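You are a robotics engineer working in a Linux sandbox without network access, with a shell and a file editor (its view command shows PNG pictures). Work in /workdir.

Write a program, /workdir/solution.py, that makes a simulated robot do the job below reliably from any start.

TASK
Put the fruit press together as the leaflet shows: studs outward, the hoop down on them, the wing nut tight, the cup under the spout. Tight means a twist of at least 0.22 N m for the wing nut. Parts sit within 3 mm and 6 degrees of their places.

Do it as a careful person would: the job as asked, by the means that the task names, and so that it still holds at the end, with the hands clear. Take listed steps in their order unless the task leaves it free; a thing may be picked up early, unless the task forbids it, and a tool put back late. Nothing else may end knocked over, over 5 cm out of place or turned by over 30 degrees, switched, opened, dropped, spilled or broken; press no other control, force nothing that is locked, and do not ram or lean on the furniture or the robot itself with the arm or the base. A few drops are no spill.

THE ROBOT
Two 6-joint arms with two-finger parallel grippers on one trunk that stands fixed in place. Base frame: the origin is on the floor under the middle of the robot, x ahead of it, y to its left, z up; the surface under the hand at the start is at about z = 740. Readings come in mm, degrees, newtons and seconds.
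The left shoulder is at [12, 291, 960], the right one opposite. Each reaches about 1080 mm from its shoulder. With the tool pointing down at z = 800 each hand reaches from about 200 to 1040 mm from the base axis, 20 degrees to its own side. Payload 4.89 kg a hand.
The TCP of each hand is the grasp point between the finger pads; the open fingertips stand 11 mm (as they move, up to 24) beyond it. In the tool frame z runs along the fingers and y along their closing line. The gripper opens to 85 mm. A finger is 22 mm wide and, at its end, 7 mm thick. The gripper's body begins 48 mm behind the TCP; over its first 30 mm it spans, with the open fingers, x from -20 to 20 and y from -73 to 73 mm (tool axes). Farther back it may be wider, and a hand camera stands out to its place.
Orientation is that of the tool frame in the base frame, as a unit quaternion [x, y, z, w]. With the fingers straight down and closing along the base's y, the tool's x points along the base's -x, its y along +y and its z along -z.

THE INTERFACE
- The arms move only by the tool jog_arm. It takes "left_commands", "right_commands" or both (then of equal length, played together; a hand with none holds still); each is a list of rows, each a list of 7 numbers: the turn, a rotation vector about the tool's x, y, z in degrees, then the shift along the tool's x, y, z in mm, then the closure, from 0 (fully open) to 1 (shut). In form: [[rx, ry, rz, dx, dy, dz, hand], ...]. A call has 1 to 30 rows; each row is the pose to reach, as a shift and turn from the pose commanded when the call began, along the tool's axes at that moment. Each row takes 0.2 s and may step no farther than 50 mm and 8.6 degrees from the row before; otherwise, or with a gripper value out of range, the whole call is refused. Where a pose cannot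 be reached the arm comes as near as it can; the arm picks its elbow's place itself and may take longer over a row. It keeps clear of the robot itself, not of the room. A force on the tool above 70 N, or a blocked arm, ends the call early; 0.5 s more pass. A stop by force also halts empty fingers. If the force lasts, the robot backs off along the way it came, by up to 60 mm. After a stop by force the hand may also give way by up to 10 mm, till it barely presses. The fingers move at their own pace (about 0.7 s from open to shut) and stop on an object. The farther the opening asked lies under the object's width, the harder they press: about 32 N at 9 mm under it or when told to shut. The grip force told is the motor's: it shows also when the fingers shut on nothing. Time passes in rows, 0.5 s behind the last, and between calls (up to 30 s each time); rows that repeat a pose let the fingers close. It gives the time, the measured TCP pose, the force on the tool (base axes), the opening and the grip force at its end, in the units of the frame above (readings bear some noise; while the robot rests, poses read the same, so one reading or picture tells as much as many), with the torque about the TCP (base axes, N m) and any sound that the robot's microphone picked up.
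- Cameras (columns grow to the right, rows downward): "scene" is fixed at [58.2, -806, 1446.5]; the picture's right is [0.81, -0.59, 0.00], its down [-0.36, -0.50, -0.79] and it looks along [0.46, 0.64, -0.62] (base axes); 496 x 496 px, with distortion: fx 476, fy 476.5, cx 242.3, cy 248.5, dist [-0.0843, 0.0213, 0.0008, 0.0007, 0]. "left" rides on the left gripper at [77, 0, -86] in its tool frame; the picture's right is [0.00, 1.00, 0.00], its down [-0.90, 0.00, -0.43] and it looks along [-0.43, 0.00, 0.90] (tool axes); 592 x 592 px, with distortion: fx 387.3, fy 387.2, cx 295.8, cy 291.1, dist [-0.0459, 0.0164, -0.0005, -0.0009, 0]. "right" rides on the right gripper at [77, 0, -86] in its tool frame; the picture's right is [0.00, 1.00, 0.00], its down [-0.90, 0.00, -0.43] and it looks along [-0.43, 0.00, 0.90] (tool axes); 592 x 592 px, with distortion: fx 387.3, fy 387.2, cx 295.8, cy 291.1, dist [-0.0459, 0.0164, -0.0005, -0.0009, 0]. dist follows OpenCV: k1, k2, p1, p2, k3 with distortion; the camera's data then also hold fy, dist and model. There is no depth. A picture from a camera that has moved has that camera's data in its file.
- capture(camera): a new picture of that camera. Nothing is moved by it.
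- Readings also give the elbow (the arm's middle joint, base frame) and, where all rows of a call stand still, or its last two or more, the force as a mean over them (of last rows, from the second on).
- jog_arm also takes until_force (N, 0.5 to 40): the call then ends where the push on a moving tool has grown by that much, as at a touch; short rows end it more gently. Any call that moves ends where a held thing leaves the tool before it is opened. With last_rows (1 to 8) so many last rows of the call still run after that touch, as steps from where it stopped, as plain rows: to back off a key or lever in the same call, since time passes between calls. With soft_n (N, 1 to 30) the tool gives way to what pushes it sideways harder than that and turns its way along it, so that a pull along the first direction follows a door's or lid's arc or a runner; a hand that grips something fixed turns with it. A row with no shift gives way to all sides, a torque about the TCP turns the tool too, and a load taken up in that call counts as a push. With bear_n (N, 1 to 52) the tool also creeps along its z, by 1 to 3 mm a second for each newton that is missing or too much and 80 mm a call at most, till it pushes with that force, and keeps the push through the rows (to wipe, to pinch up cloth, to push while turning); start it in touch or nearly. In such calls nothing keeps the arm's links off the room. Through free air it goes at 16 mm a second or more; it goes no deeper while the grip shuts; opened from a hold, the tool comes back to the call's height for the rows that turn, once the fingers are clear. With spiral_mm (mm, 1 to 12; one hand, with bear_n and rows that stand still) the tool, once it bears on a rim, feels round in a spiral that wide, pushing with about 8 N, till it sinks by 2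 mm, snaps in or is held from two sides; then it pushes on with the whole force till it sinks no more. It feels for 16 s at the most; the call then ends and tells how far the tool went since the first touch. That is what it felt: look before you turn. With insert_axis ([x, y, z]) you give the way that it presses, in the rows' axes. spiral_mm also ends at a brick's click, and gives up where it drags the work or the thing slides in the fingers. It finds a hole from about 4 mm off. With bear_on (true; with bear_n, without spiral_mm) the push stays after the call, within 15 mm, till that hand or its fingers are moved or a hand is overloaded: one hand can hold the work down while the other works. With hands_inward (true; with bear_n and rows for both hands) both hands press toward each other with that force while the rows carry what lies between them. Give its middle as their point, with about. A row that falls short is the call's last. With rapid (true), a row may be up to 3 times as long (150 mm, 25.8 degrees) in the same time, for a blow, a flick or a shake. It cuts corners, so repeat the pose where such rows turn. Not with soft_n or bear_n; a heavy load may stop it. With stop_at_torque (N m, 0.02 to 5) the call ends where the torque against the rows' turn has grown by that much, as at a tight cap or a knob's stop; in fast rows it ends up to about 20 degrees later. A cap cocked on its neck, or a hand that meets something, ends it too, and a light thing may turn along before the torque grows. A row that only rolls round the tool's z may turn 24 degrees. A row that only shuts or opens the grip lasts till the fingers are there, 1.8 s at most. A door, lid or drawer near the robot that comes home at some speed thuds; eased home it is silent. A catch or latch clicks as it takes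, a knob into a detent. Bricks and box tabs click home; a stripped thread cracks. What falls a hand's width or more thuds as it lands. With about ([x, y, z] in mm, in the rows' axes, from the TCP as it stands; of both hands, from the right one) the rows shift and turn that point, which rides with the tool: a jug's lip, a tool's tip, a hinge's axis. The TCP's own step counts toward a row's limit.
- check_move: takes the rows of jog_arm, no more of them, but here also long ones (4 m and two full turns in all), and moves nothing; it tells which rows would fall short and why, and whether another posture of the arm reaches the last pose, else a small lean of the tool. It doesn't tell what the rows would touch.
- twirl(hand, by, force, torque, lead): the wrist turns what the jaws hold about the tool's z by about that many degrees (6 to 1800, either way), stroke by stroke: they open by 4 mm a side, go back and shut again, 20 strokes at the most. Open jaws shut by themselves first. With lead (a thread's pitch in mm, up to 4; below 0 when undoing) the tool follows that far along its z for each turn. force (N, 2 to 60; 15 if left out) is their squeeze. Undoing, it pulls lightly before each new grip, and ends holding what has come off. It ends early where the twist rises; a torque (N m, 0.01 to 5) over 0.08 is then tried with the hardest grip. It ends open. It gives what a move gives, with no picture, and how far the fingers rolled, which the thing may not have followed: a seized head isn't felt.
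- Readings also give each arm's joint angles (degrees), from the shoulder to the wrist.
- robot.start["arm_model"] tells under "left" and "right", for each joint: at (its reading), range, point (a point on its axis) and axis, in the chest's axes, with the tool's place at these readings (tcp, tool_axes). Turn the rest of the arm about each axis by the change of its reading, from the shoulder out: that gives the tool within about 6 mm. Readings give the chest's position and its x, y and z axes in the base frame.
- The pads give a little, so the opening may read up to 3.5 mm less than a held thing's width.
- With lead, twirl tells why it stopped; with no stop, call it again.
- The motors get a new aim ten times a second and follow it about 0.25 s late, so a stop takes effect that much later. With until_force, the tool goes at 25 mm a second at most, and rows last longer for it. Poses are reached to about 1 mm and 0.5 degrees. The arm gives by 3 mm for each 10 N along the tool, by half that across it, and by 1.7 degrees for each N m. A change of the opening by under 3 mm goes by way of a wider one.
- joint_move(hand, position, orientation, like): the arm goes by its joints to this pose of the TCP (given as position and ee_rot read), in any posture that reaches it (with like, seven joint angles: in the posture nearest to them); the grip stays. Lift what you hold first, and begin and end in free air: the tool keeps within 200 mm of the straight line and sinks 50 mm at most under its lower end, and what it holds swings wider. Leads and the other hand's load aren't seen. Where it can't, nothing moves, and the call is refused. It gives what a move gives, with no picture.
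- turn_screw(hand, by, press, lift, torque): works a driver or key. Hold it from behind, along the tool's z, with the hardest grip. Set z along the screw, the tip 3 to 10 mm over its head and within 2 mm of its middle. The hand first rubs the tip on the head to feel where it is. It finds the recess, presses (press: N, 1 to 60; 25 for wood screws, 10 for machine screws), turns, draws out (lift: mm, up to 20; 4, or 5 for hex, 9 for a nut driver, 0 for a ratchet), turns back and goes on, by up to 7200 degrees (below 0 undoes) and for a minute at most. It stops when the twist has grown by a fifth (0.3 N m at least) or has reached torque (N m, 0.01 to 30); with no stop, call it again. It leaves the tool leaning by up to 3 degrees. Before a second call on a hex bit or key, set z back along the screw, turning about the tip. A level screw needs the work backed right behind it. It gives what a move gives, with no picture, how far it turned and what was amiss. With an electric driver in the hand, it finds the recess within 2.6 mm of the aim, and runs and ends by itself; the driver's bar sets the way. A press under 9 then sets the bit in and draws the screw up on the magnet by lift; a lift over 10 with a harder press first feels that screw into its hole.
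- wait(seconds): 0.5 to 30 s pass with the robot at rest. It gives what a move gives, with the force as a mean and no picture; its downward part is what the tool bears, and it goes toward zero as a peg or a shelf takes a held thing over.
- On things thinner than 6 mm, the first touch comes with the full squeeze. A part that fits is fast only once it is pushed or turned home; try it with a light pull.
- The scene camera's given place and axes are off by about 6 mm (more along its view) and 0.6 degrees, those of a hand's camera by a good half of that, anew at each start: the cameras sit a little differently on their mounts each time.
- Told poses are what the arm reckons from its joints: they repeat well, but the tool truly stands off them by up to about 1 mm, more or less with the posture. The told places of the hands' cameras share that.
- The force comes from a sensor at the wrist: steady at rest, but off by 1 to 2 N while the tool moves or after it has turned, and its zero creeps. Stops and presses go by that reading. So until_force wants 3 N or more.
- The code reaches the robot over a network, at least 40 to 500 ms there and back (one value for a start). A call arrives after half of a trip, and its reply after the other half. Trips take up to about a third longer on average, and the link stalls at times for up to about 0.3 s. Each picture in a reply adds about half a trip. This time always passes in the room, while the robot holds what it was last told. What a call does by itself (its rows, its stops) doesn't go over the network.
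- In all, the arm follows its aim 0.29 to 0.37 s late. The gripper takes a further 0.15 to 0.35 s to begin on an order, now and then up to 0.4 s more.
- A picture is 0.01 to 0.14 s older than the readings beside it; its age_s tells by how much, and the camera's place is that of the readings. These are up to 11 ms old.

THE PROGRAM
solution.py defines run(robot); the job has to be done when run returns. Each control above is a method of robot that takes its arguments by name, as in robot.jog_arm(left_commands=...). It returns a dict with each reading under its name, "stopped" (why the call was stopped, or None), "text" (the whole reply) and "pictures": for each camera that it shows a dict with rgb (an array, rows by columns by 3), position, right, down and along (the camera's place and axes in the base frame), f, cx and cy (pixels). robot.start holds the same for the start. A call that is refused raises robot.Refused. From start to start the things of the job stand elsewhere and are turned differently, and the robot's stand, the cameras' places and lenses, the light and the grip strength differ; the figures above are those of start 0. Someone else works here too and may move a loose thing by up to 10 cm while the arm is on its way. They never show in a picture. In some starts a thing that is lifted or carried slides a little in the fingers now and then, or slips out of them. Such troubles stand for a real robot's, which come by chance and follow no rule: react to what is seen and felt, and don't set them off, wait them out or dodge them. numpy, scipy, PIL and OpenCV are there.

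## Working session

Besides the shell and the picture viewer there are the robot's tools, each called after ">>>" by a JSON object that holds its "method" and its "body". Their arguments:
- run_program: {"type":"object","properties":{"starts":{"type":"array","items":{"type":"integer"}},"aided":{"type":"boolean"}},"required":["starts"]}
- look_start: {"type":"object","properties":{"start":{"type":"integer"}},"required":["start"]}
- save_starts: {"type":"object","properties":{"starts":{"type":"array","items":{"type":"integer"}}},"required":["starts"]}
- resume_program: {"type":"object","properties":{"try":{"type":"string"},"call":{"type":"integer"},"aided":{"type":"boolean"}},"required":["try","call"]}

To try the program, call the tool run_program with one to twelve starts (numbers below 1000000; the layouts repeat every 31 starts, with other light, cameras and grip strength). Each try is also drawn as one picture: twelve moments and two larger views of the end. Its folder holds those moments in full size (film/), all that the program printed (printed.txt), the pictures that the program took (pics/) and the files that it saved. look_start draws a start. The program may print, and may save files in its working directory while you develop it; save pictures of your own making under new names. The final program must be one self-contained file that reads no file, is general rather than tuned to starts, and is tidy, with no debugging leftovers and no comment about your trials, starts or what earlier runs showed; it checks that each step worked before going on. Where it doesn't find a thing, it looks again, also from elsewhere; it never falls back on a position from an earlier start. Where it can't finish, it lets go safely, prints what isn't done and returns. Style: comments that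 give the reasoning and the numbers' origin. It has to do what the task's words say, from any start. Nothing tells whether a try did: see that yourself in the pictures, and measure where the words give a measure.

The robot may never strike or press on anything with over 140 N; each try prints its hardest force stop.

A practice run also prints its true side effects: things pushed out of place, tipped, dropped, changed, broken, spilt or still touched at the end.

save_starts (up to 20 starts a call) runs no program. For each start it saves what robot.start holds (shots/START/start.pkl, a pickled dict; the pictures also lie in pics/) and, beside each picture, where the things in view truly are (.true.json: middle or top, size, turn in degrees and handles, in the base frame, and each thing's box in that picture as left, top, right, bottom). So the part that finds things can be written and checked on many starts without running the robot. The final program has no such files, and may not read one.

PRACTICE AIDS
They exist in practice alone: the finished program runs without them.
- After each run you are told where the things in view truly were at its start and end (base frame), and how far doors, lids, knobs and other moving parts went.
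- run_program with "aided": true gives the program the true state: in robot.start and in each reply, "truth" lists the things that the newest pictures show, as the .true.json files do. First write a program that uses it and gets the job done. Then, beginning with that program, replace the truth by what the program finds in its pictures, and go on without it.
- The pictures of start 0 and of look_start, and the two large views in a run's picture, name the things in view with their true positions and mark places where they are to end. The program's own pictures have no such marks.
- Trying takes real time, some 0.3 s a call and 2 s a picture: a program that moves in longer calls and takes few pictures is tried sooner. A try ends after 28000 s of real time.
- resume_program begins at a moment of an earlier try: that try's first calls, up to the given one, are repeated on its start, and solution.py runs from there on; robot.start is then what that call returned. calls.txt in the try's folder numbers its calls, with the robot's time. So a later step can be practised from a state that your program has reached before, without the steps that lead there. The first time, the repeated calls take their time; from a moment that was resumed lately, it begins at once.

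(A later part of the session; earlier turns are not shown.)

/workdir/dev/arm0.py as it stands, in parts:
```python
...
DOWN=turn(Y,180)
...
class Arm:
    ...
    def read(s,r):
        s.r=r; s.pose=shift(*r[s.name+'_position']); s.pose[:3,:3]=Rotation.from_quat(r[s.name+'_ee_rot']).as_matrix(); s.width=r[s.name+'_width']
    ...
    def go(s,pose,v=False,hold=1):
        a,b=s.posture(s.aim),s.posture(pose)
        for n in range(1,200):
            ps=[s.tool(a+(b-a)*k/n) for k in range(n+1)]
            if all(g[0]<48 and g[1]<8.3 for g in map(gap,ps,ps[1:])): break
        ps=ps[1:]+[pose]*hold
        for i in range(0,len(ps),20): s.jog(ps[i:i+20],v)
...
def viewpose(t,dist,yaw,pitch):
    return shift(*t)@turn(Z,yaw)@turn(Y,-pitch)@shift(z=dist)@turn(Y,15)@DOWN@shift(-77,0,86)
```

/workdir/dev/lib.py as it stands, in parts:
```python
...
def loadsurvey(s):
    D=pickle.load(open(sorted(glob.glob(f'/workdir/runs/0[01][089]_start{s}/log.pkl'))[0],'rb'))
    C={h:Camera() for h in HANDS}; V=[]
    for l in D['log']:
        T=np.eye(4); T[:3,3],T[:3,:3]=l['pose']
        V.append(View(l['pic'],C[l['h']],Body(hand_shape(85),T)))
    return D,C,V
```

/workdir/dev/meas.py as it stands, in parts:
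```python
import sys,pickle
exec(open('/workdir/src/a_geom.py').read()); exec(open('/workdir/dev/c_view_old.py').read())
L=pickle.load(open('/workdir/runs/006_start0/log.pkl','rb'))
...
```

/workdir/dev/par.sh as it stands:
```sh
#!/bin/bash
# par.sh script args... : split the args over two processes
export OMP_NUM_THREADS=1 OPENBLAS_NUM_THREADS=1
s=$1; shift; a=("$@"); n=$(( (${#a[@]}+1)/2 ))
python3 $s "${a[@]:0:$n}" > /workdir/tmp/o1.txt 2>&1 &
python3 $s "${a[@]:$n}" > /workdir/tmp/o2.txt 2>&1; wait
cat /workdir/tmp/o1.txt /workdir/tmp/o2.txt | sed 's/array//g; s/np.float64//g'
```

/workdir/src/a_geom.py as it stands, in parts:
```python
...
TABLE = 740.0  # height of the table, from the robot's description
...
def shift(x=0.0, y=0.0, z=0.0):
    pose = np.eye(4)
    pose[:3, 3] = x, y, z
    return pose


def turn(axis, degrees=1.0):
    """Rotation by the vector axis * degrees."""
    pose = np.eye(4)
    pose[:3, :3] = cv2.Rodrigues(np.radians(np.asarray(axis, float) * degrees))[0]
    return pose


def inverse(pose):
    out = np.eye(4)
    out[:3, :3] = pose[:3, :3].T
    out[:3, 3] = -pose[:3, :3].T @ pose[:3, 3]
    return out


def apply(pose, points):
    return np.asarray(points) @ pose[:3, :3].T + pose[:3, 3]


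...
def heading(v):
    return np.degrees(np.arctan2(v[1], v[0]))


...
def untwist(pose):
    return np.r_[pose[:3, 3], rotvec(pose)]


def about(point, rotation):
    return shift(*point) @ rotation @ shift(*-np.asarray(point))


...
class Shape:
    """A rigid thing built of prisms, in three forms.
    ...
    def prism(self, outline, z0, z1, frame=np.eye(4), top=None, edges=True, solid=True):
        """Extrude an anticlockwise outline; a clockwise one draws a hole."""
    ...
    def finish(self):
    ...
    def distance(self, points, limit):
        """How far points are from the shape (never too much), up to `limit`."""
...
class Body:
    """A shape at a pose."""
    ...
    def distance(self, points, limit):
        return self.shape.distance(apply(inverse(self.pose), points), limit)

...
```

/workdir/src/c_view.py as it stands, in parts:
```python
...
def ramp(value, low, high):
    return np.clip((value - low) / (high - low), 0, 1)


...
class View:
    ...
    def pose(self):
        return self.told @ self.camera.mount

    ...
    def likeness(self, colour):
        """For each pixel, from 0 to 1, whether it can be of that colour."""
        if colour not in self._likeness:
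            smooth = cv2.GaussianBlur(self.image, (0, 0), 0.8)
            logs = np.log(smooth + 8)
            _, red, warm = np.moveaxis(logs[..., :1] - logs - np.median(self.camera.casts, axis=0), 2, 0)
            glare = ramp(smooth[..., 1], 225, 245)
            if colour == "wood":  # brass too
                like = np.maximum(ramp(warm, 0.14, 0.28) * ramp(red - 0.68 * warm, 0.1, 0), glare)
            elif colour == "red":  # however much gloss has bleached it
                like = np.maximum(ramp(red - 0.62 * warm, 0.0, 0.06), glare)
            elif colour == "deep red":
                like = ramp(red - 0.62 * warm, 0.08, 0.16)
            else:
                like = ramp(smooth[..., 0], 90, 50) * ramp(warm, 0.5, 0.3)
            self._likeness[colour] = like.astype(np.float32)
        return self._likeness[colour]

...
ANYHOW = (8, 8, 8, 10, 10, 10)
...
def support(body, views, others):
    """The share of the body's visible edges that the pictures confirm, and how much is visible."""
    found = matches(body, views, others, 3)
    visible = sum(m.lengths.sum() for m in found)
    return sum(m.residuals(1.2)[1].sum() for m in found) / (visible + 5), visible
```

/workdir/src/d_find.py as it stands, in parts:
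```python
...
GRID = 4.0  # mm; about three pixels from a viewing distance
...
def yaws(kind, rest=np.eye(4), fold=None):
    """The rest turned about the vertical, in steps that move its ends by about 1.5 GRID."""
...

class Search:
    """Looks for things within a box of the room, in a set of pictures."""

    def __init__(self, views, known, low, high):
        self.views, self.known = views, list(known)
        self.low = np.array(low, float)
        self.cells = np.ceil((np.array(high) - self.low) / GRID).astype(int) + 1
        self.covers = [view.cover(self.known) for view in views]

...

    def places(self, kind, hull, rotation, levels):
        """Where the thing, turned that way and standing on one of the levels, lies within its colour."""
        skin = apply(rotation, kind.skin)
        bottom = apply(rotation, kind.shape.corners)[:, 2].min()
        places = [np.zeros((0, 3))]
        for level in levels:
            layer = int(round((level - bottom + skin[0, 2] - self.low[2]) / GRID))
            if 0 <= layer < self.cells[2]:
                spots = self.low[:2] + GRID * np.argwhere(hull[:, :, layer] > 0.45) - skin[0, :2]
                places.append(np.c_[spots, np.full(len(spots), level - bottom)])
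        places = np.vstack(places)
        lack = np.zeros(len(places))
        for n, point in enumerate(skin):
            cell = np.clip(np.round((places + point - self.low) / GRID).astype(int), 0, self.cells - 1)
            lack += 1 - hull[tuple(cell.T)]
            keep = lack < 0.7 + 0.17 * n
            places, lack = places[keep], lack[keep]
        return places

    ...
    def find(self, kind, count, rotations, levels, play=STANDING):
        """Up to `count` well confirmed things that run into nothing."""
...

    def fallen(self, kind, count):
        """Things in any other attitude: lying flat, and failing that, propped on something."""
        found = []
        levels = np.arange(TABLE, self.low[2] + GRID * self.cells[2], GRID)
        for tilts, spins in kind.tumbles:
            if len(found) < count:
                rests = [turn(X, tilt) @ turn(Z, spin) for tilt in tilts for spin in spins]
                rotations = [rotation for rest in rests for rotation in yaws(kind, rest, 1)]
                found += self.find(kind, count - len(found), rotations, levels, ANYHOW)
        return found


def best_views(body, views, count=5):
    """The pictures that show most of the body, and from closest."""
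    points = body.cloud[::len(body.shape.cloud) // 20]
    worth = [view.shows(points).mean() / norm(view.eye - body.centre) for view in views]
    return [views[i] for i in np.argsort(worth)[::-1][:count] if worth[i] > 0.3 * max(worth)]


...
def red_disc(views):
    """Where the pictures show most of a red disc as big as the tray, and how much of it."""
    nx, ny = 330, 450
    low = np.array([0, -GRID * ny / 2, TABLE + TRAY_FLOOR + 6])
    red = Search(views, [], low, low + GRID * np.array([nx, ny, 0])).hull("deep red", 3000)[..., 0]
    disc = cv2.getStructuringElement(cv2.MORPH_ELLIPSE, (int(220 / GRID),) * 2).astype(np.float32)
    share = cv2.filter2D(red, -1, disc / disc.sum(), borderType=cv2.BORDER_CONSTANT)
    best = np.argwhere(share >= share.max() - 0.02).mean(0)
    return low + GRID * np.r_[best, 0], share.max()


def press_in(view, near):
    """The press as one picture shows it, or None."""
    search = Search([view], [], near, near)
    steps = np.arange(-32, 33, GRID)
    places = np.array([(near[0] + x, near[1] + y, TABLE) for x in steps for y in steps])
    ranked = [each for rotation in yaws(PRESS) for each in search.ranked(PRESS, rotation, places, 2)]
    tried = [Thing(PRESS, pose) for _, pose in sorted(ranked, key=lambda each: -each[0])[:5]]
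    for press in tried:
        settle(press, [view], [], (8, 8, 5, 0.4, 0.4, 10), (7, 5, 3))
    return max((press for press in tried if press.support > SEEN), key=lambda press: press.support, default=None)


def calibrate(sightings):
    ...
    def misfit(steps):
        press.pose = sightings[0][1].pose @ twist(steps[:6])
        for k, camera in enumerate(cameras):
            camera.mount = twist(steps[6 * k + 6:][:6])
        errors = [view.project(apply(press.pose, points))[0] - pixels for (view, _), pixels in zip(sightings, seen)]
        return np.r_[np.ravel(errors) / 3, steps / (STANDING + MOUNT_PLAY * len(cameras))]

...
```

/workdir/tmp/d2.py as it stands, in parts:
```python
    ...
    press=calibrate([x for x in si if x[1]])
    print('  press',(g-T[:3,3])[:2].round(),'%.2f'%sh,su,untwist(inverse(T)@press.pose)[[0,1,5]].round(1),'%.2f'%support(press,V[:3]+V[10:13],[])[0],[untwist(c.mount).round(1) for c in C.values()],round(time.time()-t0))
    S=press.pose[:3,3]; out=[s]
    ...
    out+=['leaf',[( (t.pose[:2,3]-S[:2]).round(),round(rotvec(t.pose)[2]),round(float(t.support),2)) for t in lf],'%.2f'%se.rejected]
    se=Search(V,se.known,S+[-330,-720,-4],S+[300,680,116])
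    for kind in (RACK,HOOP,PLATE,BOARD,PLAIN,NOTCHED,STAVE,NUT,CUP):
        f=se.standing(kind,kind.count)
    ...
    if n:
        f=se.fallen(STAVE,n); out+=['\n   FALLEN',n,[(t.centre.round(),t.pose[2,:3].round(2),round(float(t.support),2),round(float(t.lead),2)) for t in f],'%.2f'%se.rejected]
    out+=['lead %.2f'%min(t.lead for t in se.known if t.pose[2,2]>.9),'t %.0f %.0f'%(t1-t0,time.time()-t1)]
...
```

```bash
cd /workdir && kill -- -$(cat /tmp/bash_jobs.1000/9eef36da0c6a/pid); cat > tmp/d3.py <<'E'
exec(open('/workdir/dev/lib.py').read())
cv2.setNumThreads(1)
for s in sys.argv[1:]:
    D,C,V=loadsurvey(s)
    p=[t for t in D['truth'] if t['name']=='press base'][0]
    T=shift(*p['centre'][:2],TABLE)@turn(Z,p['yaw'])@shift(-36)
    print(s,p['centre'],p['foot_top_z'],[D['log'][i]['pic'][k] for i in (0,10) for k in ('f','cx','cy')])
    for i in (0,1,2,10,11,12):
        v=V[i]; b=press_in(v,red_disc([v])[0]); a=untwist(inverse(T)@b.pose).round(1)
        for k in range(3): fit([b],[v],[],(20,20,20,3,3,10),(5,3,3))
        l=D['log'][i]; P=np.eye(4); P[:3,3],P[:3,:3]=l['pose']
        print('  ',a,'%.2f'%support(b,[v],[])[0],'mount',untwist(inverse(v.told)@T@inverse(b.pose)@v.told).round(1),(inverse(P)@v.told)[:3,3].round(1),l['pic']['age_s'])
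E
dev/par.sh tmp/d3.py 0 1 2 12
```

```text
0 [593.0, -76.0, 825.0] [740.0, 910.0] [387.3, 295.8, 291.1, 387.3, 295.8, 291.1]
   [-3.9 -2.2 -0.8  0.   0.1 -0.4] 0.76 mount [ 1.3  2.9  1.7 -0.1  0.3 -0.3] [ 77.9   0.2 -86.6] 0.038
   [ 1.9 -4.1 -0.  -0.1 -0.1 -0.4] 0.79 mount [ 1.3  3.1  1.2 -0.1  0.2 -0.4] [ 77.1   1.  -86.3] 0.017
   [ 3.7  0.5 -1.8 -0.1 -0.2 -0.4] 0.73 mount [ 0.6  1.9  0.6 -0.2  0.3 -0.3] [ 76.1   0.3 -86. ] 0.017
   [ 0.1 -5.2  2.2 -0.1 -0.1 -0.4] 0.76 mount [-5.9 -1.9  1.8 -0.1  0.2 -0.4] [ 77.    0.1 -86.7] 0.018
   [-3.8  0.6  2.3 -0.1 -0.  -0.4] 0.78 mount [-4.5 -1.4  1.9 -0.   0.2 -0.4] [ 77.3   0.1 -86.4] 0.017
   [-0.9  3.6  3.  -0.   0.1 -0.4] 0.73 mount [-5.3 -2.7  1.9 -0.1  0.3 -0.3] [ 76.6  -0.1 -86.4] 0.04
1 [765.0, -31.0, 825.0] [740.0, 910.0] [387.3, 295.8, 291.1, 387.3, 295.8, 291.1]
   [-1.8 -0.7  6.5 -0.1 -0.1  0.3] 0.74 mount [ 0.6 -1.9  6.4  0.1 -0.1  0.3] [ 77.3   0.7 -86.5] 0.1
   [-0.7  1.5  7.   0.5 -0.   0.3] 0.74 mount [-0.5 -1.   6.4  0.5 -0.1  0.2] [ 75.8   0.8 -86.8] 0.103
   [0.2 0.4 7.2 0.3 0.5 0.1] 0.71 mount [ 0.1 -2.   6.   0.6 -0.   0.2] [ 75.9  -0.6 -86.3] 0.096
   [-4.5 -0.7 -1.8 -0.3  0.2  0.2] 0.78 mount [ 1.8 -0.8 -4.   0.2 -0.4  0. ] [ 76.9   0.3 -86.8] 0.118
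   [ 0.2  2.  -3.6 -0.1  0.4  0.1] 0.78 mount [ 3.4 -1.  -4.4 -0.1 -0.4 -0.1] [ 77.3  -0.4 -86.7] 0.121
   [ 4.4  0.8 -2.8  0.3  0.3  0.2] 0.77 mount [ 3.5 -2.2 -5.4 -0.2 -0.4 -0.1] [ 76.3  -0.3 -86.5] 0.1
2 [613.0, -26.0, 825.0] [740.0, 910.0] [387.3, 295.8, 291.1, 387.3, 295.8, 291.1]
   [-0.2 -3.  -5.  -0.2  0.3  0.4] 0.74 mount [ 2.6  1.1 -4.3 -0.4 -0.1  0.5] [ 77.2   1.  -86.5] 0.099
   [ 3.4 -0.6 -4.8 -0.1 -0.1  0.5] 0.76 mount [ 3.5  1.2 -4.4 -0.2 -0.1  0.5] [ 75.7   0.4 -86.6] 0.084
   [-0.1  5.  -4.7  0.1 -0.2  0.3] 0.70 mount [ 4.6  0.9 -4.7 -0.2 -0.1  0.4] [ 76.   -1.  -86.2] 0.081
   [ 3.5 -0.7 -1.5  0.1  0.2  0.4] 0.79 mount [-0.6  5.   1.4  0.2 -0.1  0.3] [ 77.    0.4 -86.6] 0.078
   [-0.1 -5.  -0.3  0.1 -0.   0.5] 0.81 mount [-0.   5.1  1.6  0.1 -0.2  0.4] [ 77.6   0.2 -86.3] 0.084
   [-3.8 -2.4 -1.9 -0.3  0.   0.3] 0.78 mount [-0.   3.6  1.5 -0.1 -0.   0.4] [ 77.1  -0.3 -86.4] 0.088
12 [569.0, 198.0, 825.0] [740.0, 910.0] [387.3, 295.8, 291.1, 387.3, 295.8, 291.1]
   [-0.4 -1.7  4.2  0.2 -0.1  0.3] 0.78 mount [ 3.5 -1.5  3.8  0.1 -0.3  0.1] [ 77.8  -0.9 -86.4] 0.039
   [ 1.1 -1.5  4.3  0.   0.2  0.2] 0.79 mount [ 2.8  0.1  4.5  0.  -0.3  0.1] [ 77.3   1.2 -86.5] 0.043
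   [ 2.3 -1.8  3.2 -0.2 -0.   0.2] 0.74 mount [ 0.8 -1.   4.1 -0.1 -0.3  0. ] [ 76.    0.9 -86.4] 0.035
   [-0.3  2.  -0.8 -0.2 -0.1 -0.3] 0.78 mount [ 2.6 -0.3 -0.8 -0.1 -0.  -0.4] [ 76.9  -0.2 -86.8] 0.043
   [ 3.   0.1 -0.6 -0.2  0.1 -0.2] 0.79 mount [ 3.4 -1.1 -0.8 -0.2  0.  -0.3] [ 76.8  -0.3 -86.8] 0.04
   [ 1.8 -2.1 -0.3 -0.   0.2 -0.2] 0.79 mount [ 2.6 -1.9 -1.1 -0.2  0.1 -0.2] [ 76.5   0.3 -86.5] 0.034
```

```bash
cd /workdir && python3 - <<'E'
s=open('src/a_geom.py').read()
s=s.replace('''def about(point, rotation):''','''def upright(pose, height=TABLE):
    return shift(*pose[:2, 3], height) @ turn(Z, heading(pose[:, 0]))


def about(point, rotation):''')
open('src/a_geom.py','w').write(s)
s=open('src/c_view.py').read()
s=s.replace('''            else:
                like = ramp(smooth[..., 0], 90''','''            elif colour == "table":
                like = ramp(abs(warm), 0.2, 0.12) * ramp(smooth[..., 1], 25, 45)
            else:  # iron
                like = ramp(smooth[..., 0], 90''')
open('src/c_view.py','w').write(s)
s=open('src/d_find.py').read()
s=s.replace("press.pose = sightings[0][1].pose @ twist","press.pose = upright(sightings[0][1].pose) @ twist")
s=s.replace("(8, 8, 5, 0.4, 0.4, 10), (7, 5, 3))","(8, 8, 8, 0.6, 0.6, 10), (10, 8, 6, 4, 3))")
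a=s.index('class Search:'); b=s.index('    def places(')
s=s[:a]+'''def colour_share(views, covers, colour, low, cells, farthest=800):
    """For each cell of a grid, the share of the pictures that show the colour there."""
    nx, ny, nz = cells
    votes, voters = np.zeros((2, nz, nx, ny), np.float32)
    rows, columns = np.ogrid[:nx, :ny]
    for view, cover in zip(views, covers):
        both = np.dstack([cv2.dilate(view.likeness(colour), np.ones((5, 5))), cover])
        matrix = view.matrix
        for k in range(nz):
            warp = np.c_[GRID * matrix[:, 1], GRID * matrix[:, 0], apply(matrix, low + GRID * k * Z)]
            layer = cv2.warpPerspective(both, warp, (ny, nx), flags=cv2.INTER_NEAREST | cv2.WARP_INVERSE_MAP)
            depth = warp[2, 0] * columns + warp[2, 1] * rows + warp[2, 2]
            sees = (depth > 40) & (depth < np.minimum(layer[..., 1], farthest))
            votes[k] += sees * layer[..., 0]
            voters[k] += sees
    return np.moveaxis(votes / (voters + 0.05), 0, 2)


def plan_view(views, colour, height, farthest):
    """The colour's share on a level plane over all that the arms reach, and that plane's corner."""
    low = np.array([0, -1100, height])
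    cells = int(1400 / GRID), int(2200 / GRID), 1
    return colour_share(views, [view.cover([]) for view in views], colour, low, cells, farthest)[..., 0], low


def table_top(views):
    """The table as far as the pictures show it, as a slab."""
    share, low = plan_view(views, "table", TABLE, 900)
    bare = cv2.morphologyEx(np.uint8(share > 0.6), cv2.MORPH_OPEN, np.ones((5, 5)))
    patches = cv2.findContours(bare.T.copy(), cv2.RETR_EXTERNAL, cv2.CHAIN_APPROX_SIMPLE)[0]
    large = [patch for patch in patches if cv2.contourArea(patch) > 0.3 * max(map(cv2.contourArea, patches))]
    outline = cv2.convexHull(cv2.approxPolyDP(cv2.convexHull(np.vstack(large)), 2, True))[:, 0]
    return Body(Shape(100).prism(low[:2] + GRID * outline, -200, 200).finish(), shift(z=TABLE))


class Search:
    """Looks for things within a box over the table, in a set of pictures."""

    def __init__(self, views, known, low, high, table=None):
        self.views, self.known, self.table = views, list(known), table
        self.low = np.array(low, float)
        self.cells = np.ceil((np.array(high) - self.low) / GRID).astype(int) + 1
        self.covers = [view.cover(self.known) for view in views]
        self.hulls = {}

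    def hull(self, colour):
        """The colour's share in each cell that is over the table and not within a known thing."""
        if colour is None:
            return np.ones(self.cells, np.float32)
        if colour not in self.hulls:
            self.hulls[colour] = colour_share(self.views, self.covers, colour, self.low, self.cells), 0
        hull, done = self.hulls[colour]
        cells = np.argwhere(hull > 0.3)
        points = self.low + GRID * cells
        taken = self.table.distance(points, 50) > 40
        for body in self.known[done:]:
            taken |= body.distance(points, 0) < -2
        hull[tuple(cells[taken].T)] = 0
        self.hulls[colour] = hull, len(self.known)
        return hull

'''+s[b:]
a=s.index('    nx, ny = 330, 450'); b=s.index('    disc = cv2')
s=s[:a]+'''    red, low = plan_view(views, "deep red", TABLE + TRAY_FLOOR + 6, 3000)
'''+s[b:]
a=s.index('    def fallen('); b=s.index('def best_views')
s=s[:a]+'''    def fallen(self, kind, count, levels):
        """Things in any other attitude: lying flat, and failing that, propped on something."""
        found = []
        for tilts, spins in kind.tumbles:
            if len(found) < count:
                rests = [turn(X, tilt) @ turn(Z, spin) for tilt in tilts for spin in spins]
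                rotations = [rotation for rest in rests for rotation in yaws(kind, rest, 1)]
                found += self.find(kind, count - len(found), rotations, levels, ANYHOW)
        return found


'''+s[b:]
s=s.replace('''        lack = np.zeros(len(places))
        for n, point in enumerate(skin):''','''        lack = np.zeros(len(places))
        for n, point in enumerate(skin if kind.colour else ()):''')
open('src/d_find.py','w').write(s)
s=open('tmp/d2.py').read()
s=s.replace("    se=Search(V,se.known,S+[-330,-720,-4],S+[300,680,116])","    tb=table_top(V); lo,hi=tb.shape.corners.min(0),tb.shape.corners.max(0); out+=[(lo-S)[:2].round(),(hi-S)[:2].round()]\n    se=Search(V,se.known,[lo[0]-40,lo[1],TABLE-4],[hi[0],hi[1],TABLE+116],tb)")
s=s.replace("(RACK,HOOP,PLATE,BOARD,PLAIN,NOTCHED,STAVE,NUT,CUP)","(HOOP,PLATE,CUP,RACK,BOARD,PLAIN,NOTCHED,STAVE,NUT)").replace("se.fallen(STAVE,n)","se.fallen(STAVE,n,[TABLE])")
s=s.replace("    print('  press',(g-T[:3,3])[:2].round(),'%.2f'%sh,su,","    print('  press',(g-T[:3,3])[:2].round(),'%.2f'%sh,min(x or 0 for x in su),")
open('tmp/d2.py','w').write(s)
E
timeout 560 dev/par.sh tmp/d2.py 0 1 2 3 6 7 8 10 12 13 16 19 24 26 27 28
```

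```text
  press [-4. -8.] 0.95 0.68 [ 0.2 -0.4 -0.4] 0.73 [([ 2.1,  2. ,  1. , -0.2, -0. , -0. ]), ([-4.8, -2.5,  1.7, -0.1,  0.1, -0. ])] 4
0 leaf [(([169., 134.]), -6, 0.61)] 0.53 [-283. -776.] [725. 736.] hoo 0.71/0.00 pre 0.73/0.00 cup 0.67/0.62 rac 0.54/0.00 hal 0.67/0.00 pla 0.80/0.70 not 0.73/0.19 sta 0.59/0.59 win 0.65/0.65 lead 0.00 t 29 0 err 0.8 (58.9, 'stave', 0)
  press [10. -3.] 0.95 0.59 [-0.6 -0.3 -0.4] 0.67 [([ 2.4, -4.2,  6. , -0. , -0.5,  0.5]), ([ 3.1, -3.8, -5.5, -0.4, -0.4,  0.1])] 5
1 leaf [(([245., 121.]), -2, 0.4)] 0.40 [-261. -818.] [631. 698.] hoo 0.52/0.47 pre 0.50/0.00 cup 0.65/0.51 rac!0 9.00/0.38 hal 0.51/0.22 pla 0.56/0.55 not!1 0.59/0.39 sta!9 0.41/0.39 win 0.50/0.27 
   FALLEN 1 [(([642., 245., 765.]), ([ 1.  ,  0.  , -0.01]), 0.52, 0.0)] 0.46 lead 0.00 t 27 11 err 2.8 (2.6, 'stave', 0) (2.8, 'stave', 0) (2.6, 'stave', 0) (56.5, 'stave', 0) (10.7, 'stave', 0) (63.0, 'stave', 0) (88.3, 'stave', 0) (4.8, 'stave', 0) (20.0, 'stave', 0) (265.5, 'block', 0)
  press [ 5. -2.] 0.95 0.49 [-0.4 -0.1  0.5] 0.67 [([ 3.8,  0.3, -4.6, -0.4, -0. ,  0.1]), ([-0.6,  4.6,  1.2,  0. ,  0.1, -0. ])] 4
2 leaf [(([165., 117.]), 3, 0.44)] 0.44 [-303. -938.] [613. 690.] hoo 0.60/0.39 pre 0.62/0.00 cup 0.72/0.45 rac 0.52/0.00 hal 0.61/0.00 pla 0.72/0.63 not 0.66/0.27 sta 0.52/0.49 win 0.56/0.56 lead 0.00 t 29 0 err 0.8 (49.2, 'stave', 0)
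  press [  1. -14.] 0.61 0.57 [ 0.3  0.4 -0.2] 0.70 [([ 1. ,  0.4, -6. ,  0.1,  0.5, -0.7]), ([-2.2, -3.3,  1.6, -0.2,  0.1, -0.3])] 4
3 leaf [(([218., 130.]), -3, 0.52)] 0.50 [-288. -781.] [600. 747.] hoo 0.68/0.39 pre 0.66/0.00 cup 0.72/0.43 rac 0.57/0.00 hal 0.67/0.00 pla 0.71/0.65 not 0.67/0.40 sta 0.59/0.00 win 0.57/0.57 lead 0.00 t 29 0 err 1.1
  press [-13. -12.] 0.95 0 [-1.   0.1 -0.4] 0.65 [([-1.4,  0.5, -7.7, -0.3, -0.2, -0.5]), ([ 0.4,  2.2, -1.7, -0.5, -0.1, -0.2])] 4
6 leaf [] 0.35 [-252. -923.] [484. 721.] hoo 0.53/0.00 pre 0.64/0.00 cup 0.59/0.58 rac 0.53/0.00 hal 0.60/0.22 pla 0.68/0.63 not 0.62/0.16 sta 0.49/0.26 win 0.56/0.55 lead 0.00 t 32 0 err 1.1
  press [-2.  2.] 0.97 0.68 [-0.6 -0.5 -0.4] 0.71 [([ 2.1, -2.1, -3.1,  0.1, -0.5,  0.4]), ([-1.5, -0.3,  0.8, -0.5, -0.6,  0.2])] 5
7 leaf [(([208., 137.]), 6, 0.44)] 0.42 [-261. -793.] [627. 723.] hoo 0.64/0.00 pre 0.61/0.00 cup 0.64/0.48 rac 0.63/0.00 hal 0.59/0.00 pla 0.62/0.60 not!1 0.63/0.37 sta 0.41/0.33 win 0.55/0.55 lead 0.00 t 31 0 err 0.8 (114.1, 'stave', 103)
  press [ 12. -11.] 0.96 0.72 [ 0.7  1.7 -0.2] 0.71 [([ 3.1,  4.2,  2.8, -0. , -0.2,  0.3]), ([ 2.8,  1.7,  0.5,  0.2,  0.3, -0.1])] 4
8 leaf [] 0.36 [-262. -777.] [574. 719.] hoo 0.68/0.00 pre 0.68/0.00 cup 0.68/0.44 rac 0.61/0.00 hal 0.62/0.00 pla 0.74/0.66 not 0.68/0.30 sta!8 0.48/0.32 win!0 9.00/0.26 
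   FALLEN 2 [(([773., 377., 746.]), ([-0.03, -0.99,  0.12]), 0.77, 0.09), (([867., 401., 748.]), ([ 0.02,  1.  , -0.  ]), 0.67, 0.23)] 0.00 lead 0.00 t 28 11 err 2.1 (3.0, 'stave', 0) (2.5, 'stave', 0) (8.0, 'stave', 0) (2.6, 'stave', 0) (3.0, 'stave', 90)
  press [-3. -3.] 0.96 0 [-0.1 -3.2  0.3] 0.64 [([ 2.8,  0.5,  0.8, -0.2, -0.1, -0. ]), ([-2. ,  2.7, -6.2, -0.1,  0.2,  0.3])] 4
10 leaf [] 0.30 [-448. -859.] [ 504. 1025.] hoo 0.69/0.00 pre 0.72/0.00 cup 0.70/0.70 rac 0.65/0.00 hal 0.68/0.00 pla 0.73/0.64 not 0.65/0.27 sta 0.51/0.45 win 0.50/0.00 lead 0.00 t 30 0 err 3.2 (4.2, 'stave', 0) (69.3, 'stave', 75) (2.8, 'stave', 0) (2.8, 'stave', 0) (3.3, 'stave', 0) (4.0, 'stave', 0) (3.2, 'stave', 0) (3.3, 'stave', 0) (3.3, 'stave', 0) (3.9, ' hoop', 0) (2.7, 'board', 0)
  press [3. 4.] 0.94 0.74 [ 0.7 -1.1  1.2] 0.73 [([-0.5, -1.1,  3.8,  0. ,  0.4, -1. ]), ([-1.3, -0.9, -1.2, -0.1,  0.9, -1.2])] 4
12 leaf [] 0.38 [-330. -809.] [786. 723.] hoo 0.52/0.48 pre 0.59/0.16 cup 0.53/0.38 rac 0.58/0.00 hal!0 9.00/0.39 pla 0.48/0.40 not!1 0.46/0.37 sta!9 0.41/0.39 win!0 9.00/0.38 
   FALLEN 1 [(([475., 458., 747.]), ([-0.04, -0.99,  0.1 ]), 0.58, 0.05)] 0.00 lead 0.00 t 27 17 err 8.7 (153.5, 'stave', 0) (10.3, 'stave', 0) (125.3, 'stave', 0) (6.8, 'stave', 0) (5.0, 'stave', 0) (173.3, 'stave', 0) (7.1, 'stave', 0) (94.0, 'stave', 0) (5.5, 'stave', 0) (6.1, ' hoop', 0) (999.0, 'board', 0) (159.4, 'block', 0) (999.0, 'board', 0) (3.2, 'block', 0)
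  press [ 3. -5.] 0.93 0.74 [-1.4 -0.9 -0.2] 0.75 [([ 0.9,  1.6,  6.9, -0.2,  0.2, -0.2]), ([ 3.4, -2.7,  2.5, -0.1, -0.1, -0.6])] 4
13 leaf [] 0.24 [-269. -790.] [667. 730.] hoo 0.64/0.54 pre 0.74/0.00 cup 0.66/0.56 rac 0.59/0.24 hal 0.63/0.21 pla 0.70/0.62 not 0.69/0.29 sta!8 0.54/0.32 win 0.56/0.55 
   FALLEN 2 [(([673., 511., 749.]), ([ 0.06, -0.99,  0.08]), 0.76, 0.0), (([684., 446., 749.]), ([-0.01,  1.  ,  0.  ]), 0.71, 0.06)] 0.00 lead 0.00 t 29 15 err 1.9 (117.1, 'stave', 0) (2.8, 'stave', 84)
  press [29.  5.] 0.87 0.58 [ 0.1  1.  -0.7] 0.70 [([ 2. , -0.2, -3.7,  0. , -0.2, -0.3]), ([-2.3, -0.3, -4.2,  0.2, -0.4,  0.1])] 5
16 leaf [(([190., 118.]), 7, 0.41)] 0.39 [-253. -807.] [535. 709.] hoo 0.65/0.45 pre 0.61/0.00 cup 0.62/0.47 rac 0.50/0.00 hal 0.67/0.00 pla 0.67/0.58 not 0.64/0.32 sta 0.49/0.31 win 0.61/0.61 lead 0.00 t 32 0 err 1.3 (7.3, 'stave', 0)
  press [-0.  9.] 0.94 0.75 [-0.9  0.1 -0.2] 0.76 [([ 0.4, -0.9,  1.9,  0. , -0. , -0.2]), ([-0. , -4.2,  5.7,  0.5, -0.1,  0.3])] 5
19 leaf [(([221., 134.]), -1, 0.56)] 0.56 [-275. -796.] [661. 708.] hoo 0.71/0.40 pre 0.74/0.00 cup 0.70/0.48 rac 0.63/0.00 hal 0.69/0.00 pla 0.78/0.66 not 0.76/0.38 sta 0.60/0.59 win 0.62/0.62 lead 0.00 t 30 0 err 1.2 (94.2, 'stave', 90)
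  press [-6. 10.] 0.85 0.73 [ 0.1 -1.  -0.1] 0.73 [([-0.9, -1.4, -1.2, -0.2, -0.2,  0.2]), ([-0.4,  0.4, -0.4,  0.3, -0.2, -0. ])] 5
24 leaf [(([183., 128.]), 9, 0.42)] 0.32 [-279. -778.] [645. 834.] hoo 0.70/0.42 pre 0.77/0.00 cup 0.68/0.48 rac 0.48/0.00 hal 0.63/0.29 pla 0.76/0.67 not 0.72/0.25 sta 0.42/0.30 win 0.66/0.66 lead 0.00 t 30 0 err 1.3 (77.4, 'stave', 90)
  press [9. 7.] 0.96 0.55 [ 0.3 -0.5  0.2] 0.65 [([-0.1, -4. , -6.1,  0.4,  0.1,  0.1]), ([-3.4,  2.6, -1.5, -0.1,  0.7,  0.1])] 4
26 leaf [(([165., 133.]), -3, 0.48)] 0.47 [-257. -820.] [695. 720.] hoo 0.61/0.39 pre!0 9.00/0.00 cup 0.61/0.61 rac 0.51/0.00 hal 0.57/0.00 pla 0.60/0.57 not 0.62/0.33 sta!9 0.48/0.30 win 0.48/0.48 
   FALLEN 1 [(([314., 165., 752.]), ([ 0.04, -0.98,  0.21]), 0.73, 0.04)] 0.56 lead 0.00 t 31 17 err 0.9 (10.0, 'stave', 0) (6.5, 'stave', 0)
  press [ 6. -3.] 0.43 0.78 [ 0.7 -1.3  0.5] 0.74 [([ 1.8, -2.5,  2.8,  0. ,  0.2, -0.5]), ([-0.4, -3.5,  2.4, -0. , -0. ,  0.5])] 4
27 leaf [] 0.34 [-398. -811.] [646. 897.] hoo 0.75/0.46 pre 0.77/0.00 cup 0.72/0.52 rac 0.68/0.00 hal 0.70/0.00 pla 0.78/0.68 not 0.74/0.24 sta!9 0.65/0.37 win 0.71/0.71 
   FALLEN 1 [(([606., 288., 747.]), ([ 0.01, -0.99,  0.12]), 0.83, 0.12)] 0.00 lead 0.00 t 26 10 err 1.5
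  press [  1. -11.] 0.88 0.55 [ 0.2 -1.   1.8] 0.69 [([-4. ,  2.9, -3.7, -0.2,  0.7, -1. ]), ([-1.9, -4.3,  5. , -0.2,  1.4, -0.7])] 5
28 leaf [(([175., 133.]), -2, 0.44)] 0.44 [-280. -807.] [516. 733.] hoo 0.50/0.40 pre 0.44/0.00 cup 0.52/0.45 rac 0.55/0.22 hal!0 9.00/0.39 pla 0.52/0.50 not 0.46/0.34 sta!7 0.40/0.37 win 0.41/0.41 
   FALLEN 3 [(([649., 199., 763.]), ([-0.99, -0.1 , -0.  ]), 0.58, 0.02)] 0.00 lead 0.00 t 25 89 err 6.4 (172.2, 'stave', 90) (156.6, 'stave', 90) (4.8, 'stave', 0) (3.9, 'stave', 0) (6.4, 'stave', 0) (6.4, 'stave', 0) (130.3, 'stave', 0) (260.7, 'stave', 0) (6.8, ' hoop', 0) (999.0, 'board', 0) (247.5, 'block', 0) (999.0, 'board', 0) (4.8, 'block', 0) (4.2, 'block', 0)
```

```bash
cd /workdir && cat > dev/e5.py <<'E'
def run(robot):
    L,R=Arm(robot,'left'),Arm(robot,'right'); log=[]
    S=np.array([765,5,0.])
    R.go(shift(430,-470,1100)@DOWN)
    a=L
    for k,hold in (((330,-90,30),0),((330,0,12),1),((330,70,35),0),((330,0,12),2)):
        a.go(viewpose(S+[0,-10,815],*k),hold=hold); T=a.pose
        p=[robot.capture(camera=a.name)['pictures'][a.name]]
        a.read(robot.wait(seconds=1))
        p+=[robot.capture(camera=a.name)['pictures'][a.name]]
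        g=[np.float32(x['rgb'][100:340,150:440,1]) for x in p]
        print(hold,'shift px',np.round(cv2.phaseCorrelate(*g)[0],2),'tool moved',untwist(inverse(T)@a.pose).round(2),'vs aim',untwist(inverse(a.aim)@a.pose).round(2),[(apply(inverse(a.pose),x['position']).round(2),(np.array(x['along'])@a.pose[:3,:3]).round(4),(np.array(x['right'])@a.pose[:3,:3]).round(4)) for x in p],p[0]['along'],a.r['left_ee_rot'])
E
cat src/a_geom.py dev/arm0.py dev/e5.py > solution.py
```

```text
(no output)
```

>>> {"method": "run_program", "body": {"starts": [1], "aided": true}}

```text
start 1: the program ran to its end; ended at 22 s after 17 calls; force stops 0; side effects: none; picture: runs/010_start1/film.png
truly, at the start (base frame, mm): press base middle [765.0, -31.0, 825.0], turned -91.0 degrees; basket stave middle [530.0, 322.0, 789.0], turned 127.0 degrees; basket stave middle [716.0, 400.0, 789.0], turned 106.0 degrees; basket stave middle [541.0, 111.0, 789.0], turned -33.0 degrees; basket stave middle [610.0, 310.0, 800.0], turned -180.0 degrees; basket stave middle [615.0, 366.0, 799.0], turned 122.0 degrees; basket stave middle [614.0, 464.0, 789.0], turned 173.0 degrees; basket stave middle [557.0, 451.0, 789.0], turned 176.0 degrees; basket stave middle [541.0, 237.0, 789.0], turned 169.0 degrees; basket stave middle [601.0, 104.0, 789.0], turned 164.0 degrees; basket stave middle [635.0, 165.0, 799.0], turned -90.0 degrees; iron hoop middle [851.0, 338.0, 748.0], turned 88.0 degrees; half round board middle [579.0, -357.0, 754.0], turned -87.0 degrees; notched block middle [835.0, -275.0, 757.0], turned 22.0 degrees; plain block middle [637.0, -563.0, 757.0], turned 144.0 degrees; half round board middle [698.0, -317.0, 754.0], turned -124.0 degrees
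truly, at the end (base frame, mm): press base middle [765.0, -31.0, 825.0], turned -91.0 degrees; basket stave middle [530.0, 322.0, 789.0], turned 127.0 degrees; basket stave middle [541.0, 111.0, 789.0], turned -33.0 degrees; basket stave middle [610.0, 310.0, 800.0], turned -180.0 degrees; basket stave middle [615.0, 366.0, 799.0], turned 122.0 degrees; basket stave middle [614.0, 464.0, 789.0], turned 173.0 degrees; basket stave middle [557.0, 451.0, 789.0], turned 176.0 degrees; basket stave middle [541.0, 237.0, 789.0], turned 169.0 degrees; basket stave middle [601.0, 104.0, 789.0], turned 164.0 degrees; basket stave middle [635.0, 165.0, 799.0], turned -90.0 degrees; iron hoop middle [851.0, 338.0, 748.0], turned 88.0 degrees; half round board middle [579.0, -357.0, 754.0], turned -87.0 degrees; notched block middle [835.0, -275.0, 757.0], turned 22.0 degrees; plain block middle [637.0, -563.0, 757.0], turned 144.0 degrees; half round board middle [698.0, -317.0, 754.0], turned -124.0 degrees; notched block middle [944.0, -236.0, 757.0], turned -156.0 degrees
0 shift px [-0.74  0.54] tool moved [ 0.44  0.1   0.09 -0.02  0.   -0.16] vs aim [ 0.27 -0.4   0.49 -0.    0.05  0.  ] [(array([ 76.65,   0.9 , -86.61]), array([-0.4283, -0.0019,  0.9037]), array([-2.8e-03,  1.0e+00,  7.0e-04])), (array([ 77.35,   0.6 , -86.69]), array([-0.4288,  0.    ,  0.9034]), array([-6.e-04,  1.e+00, -4.e-04]))] [-0.0019 -0.647  -0.7626] [0.701, 0.701, -0.092, 0.092]
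1 shift px [0.11 0.06] tool moved [0. 0. 0. 0. 0. 0.] vs aim [-0.12  0.8   0.07 -0.01 -0.25  0.23] [(array([ 75.94,   0.3 , -86.56]), array([-0.4305,  0.0011,  0.9027]), array([-0.0014,  1.    , -0.002 ])), (array([ 75.94,   0.4 , -86.56]), array([-4.304e-01,  5.000e-04,  9.027e-01]), array([-0.0021,  1.    , -0.0017]))] [ 3.867e-01 -5.000e-04 -9.223e-01] [0.002, 1.0, 0.0, -0.024]
0 shift px [ 0.1  -0.11] tool moved [-0.12 -0.15  0.15 -0.05  0.11  0.08] vs aim [-0.83  2.1   1.2   0.35  0.27  0.11] [(array([ 75.81,  -0.4 , -86.16]), array([-4.325e-01, -5.000e-04,  9.016e-01]), array([-6.e-04,  1.e+00,  3.e-04])), (array([ 75.72,  -0.27, -86.23]), array([-4.323e-01, -9.000e-04,  9.017e-01]), array([-1.400e-03,  9.999e-01,  3.000e-04]))] [ 0.2497  0.6663 -0.7026] [-0.564, 0.808, 0.096, 0.142]
2 shift px [0.12 0.03] tool moved [ 0.1  -0.2   0.01  0.    0.    0.  ] vs aim [ 0.47  0.4   0.3   0.11 -0.14  0.12] [(array([ 75.93,   0.68, -86.72]), array([-0.4317,  0.0019,  0.902 ]), array([-0.0011,  1.    , -0.0027])), (array([ 75.93,   0.48, -86.72]), array([-0.4318,  0.0022,  0.9019]), array([-8.0e-04,  1.0e+00, -2.8e-03]))] [ 3.861e-01 -7.000e-04 -9.224e-01] [0.001, 1.0, -0.001, -0.025]
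```

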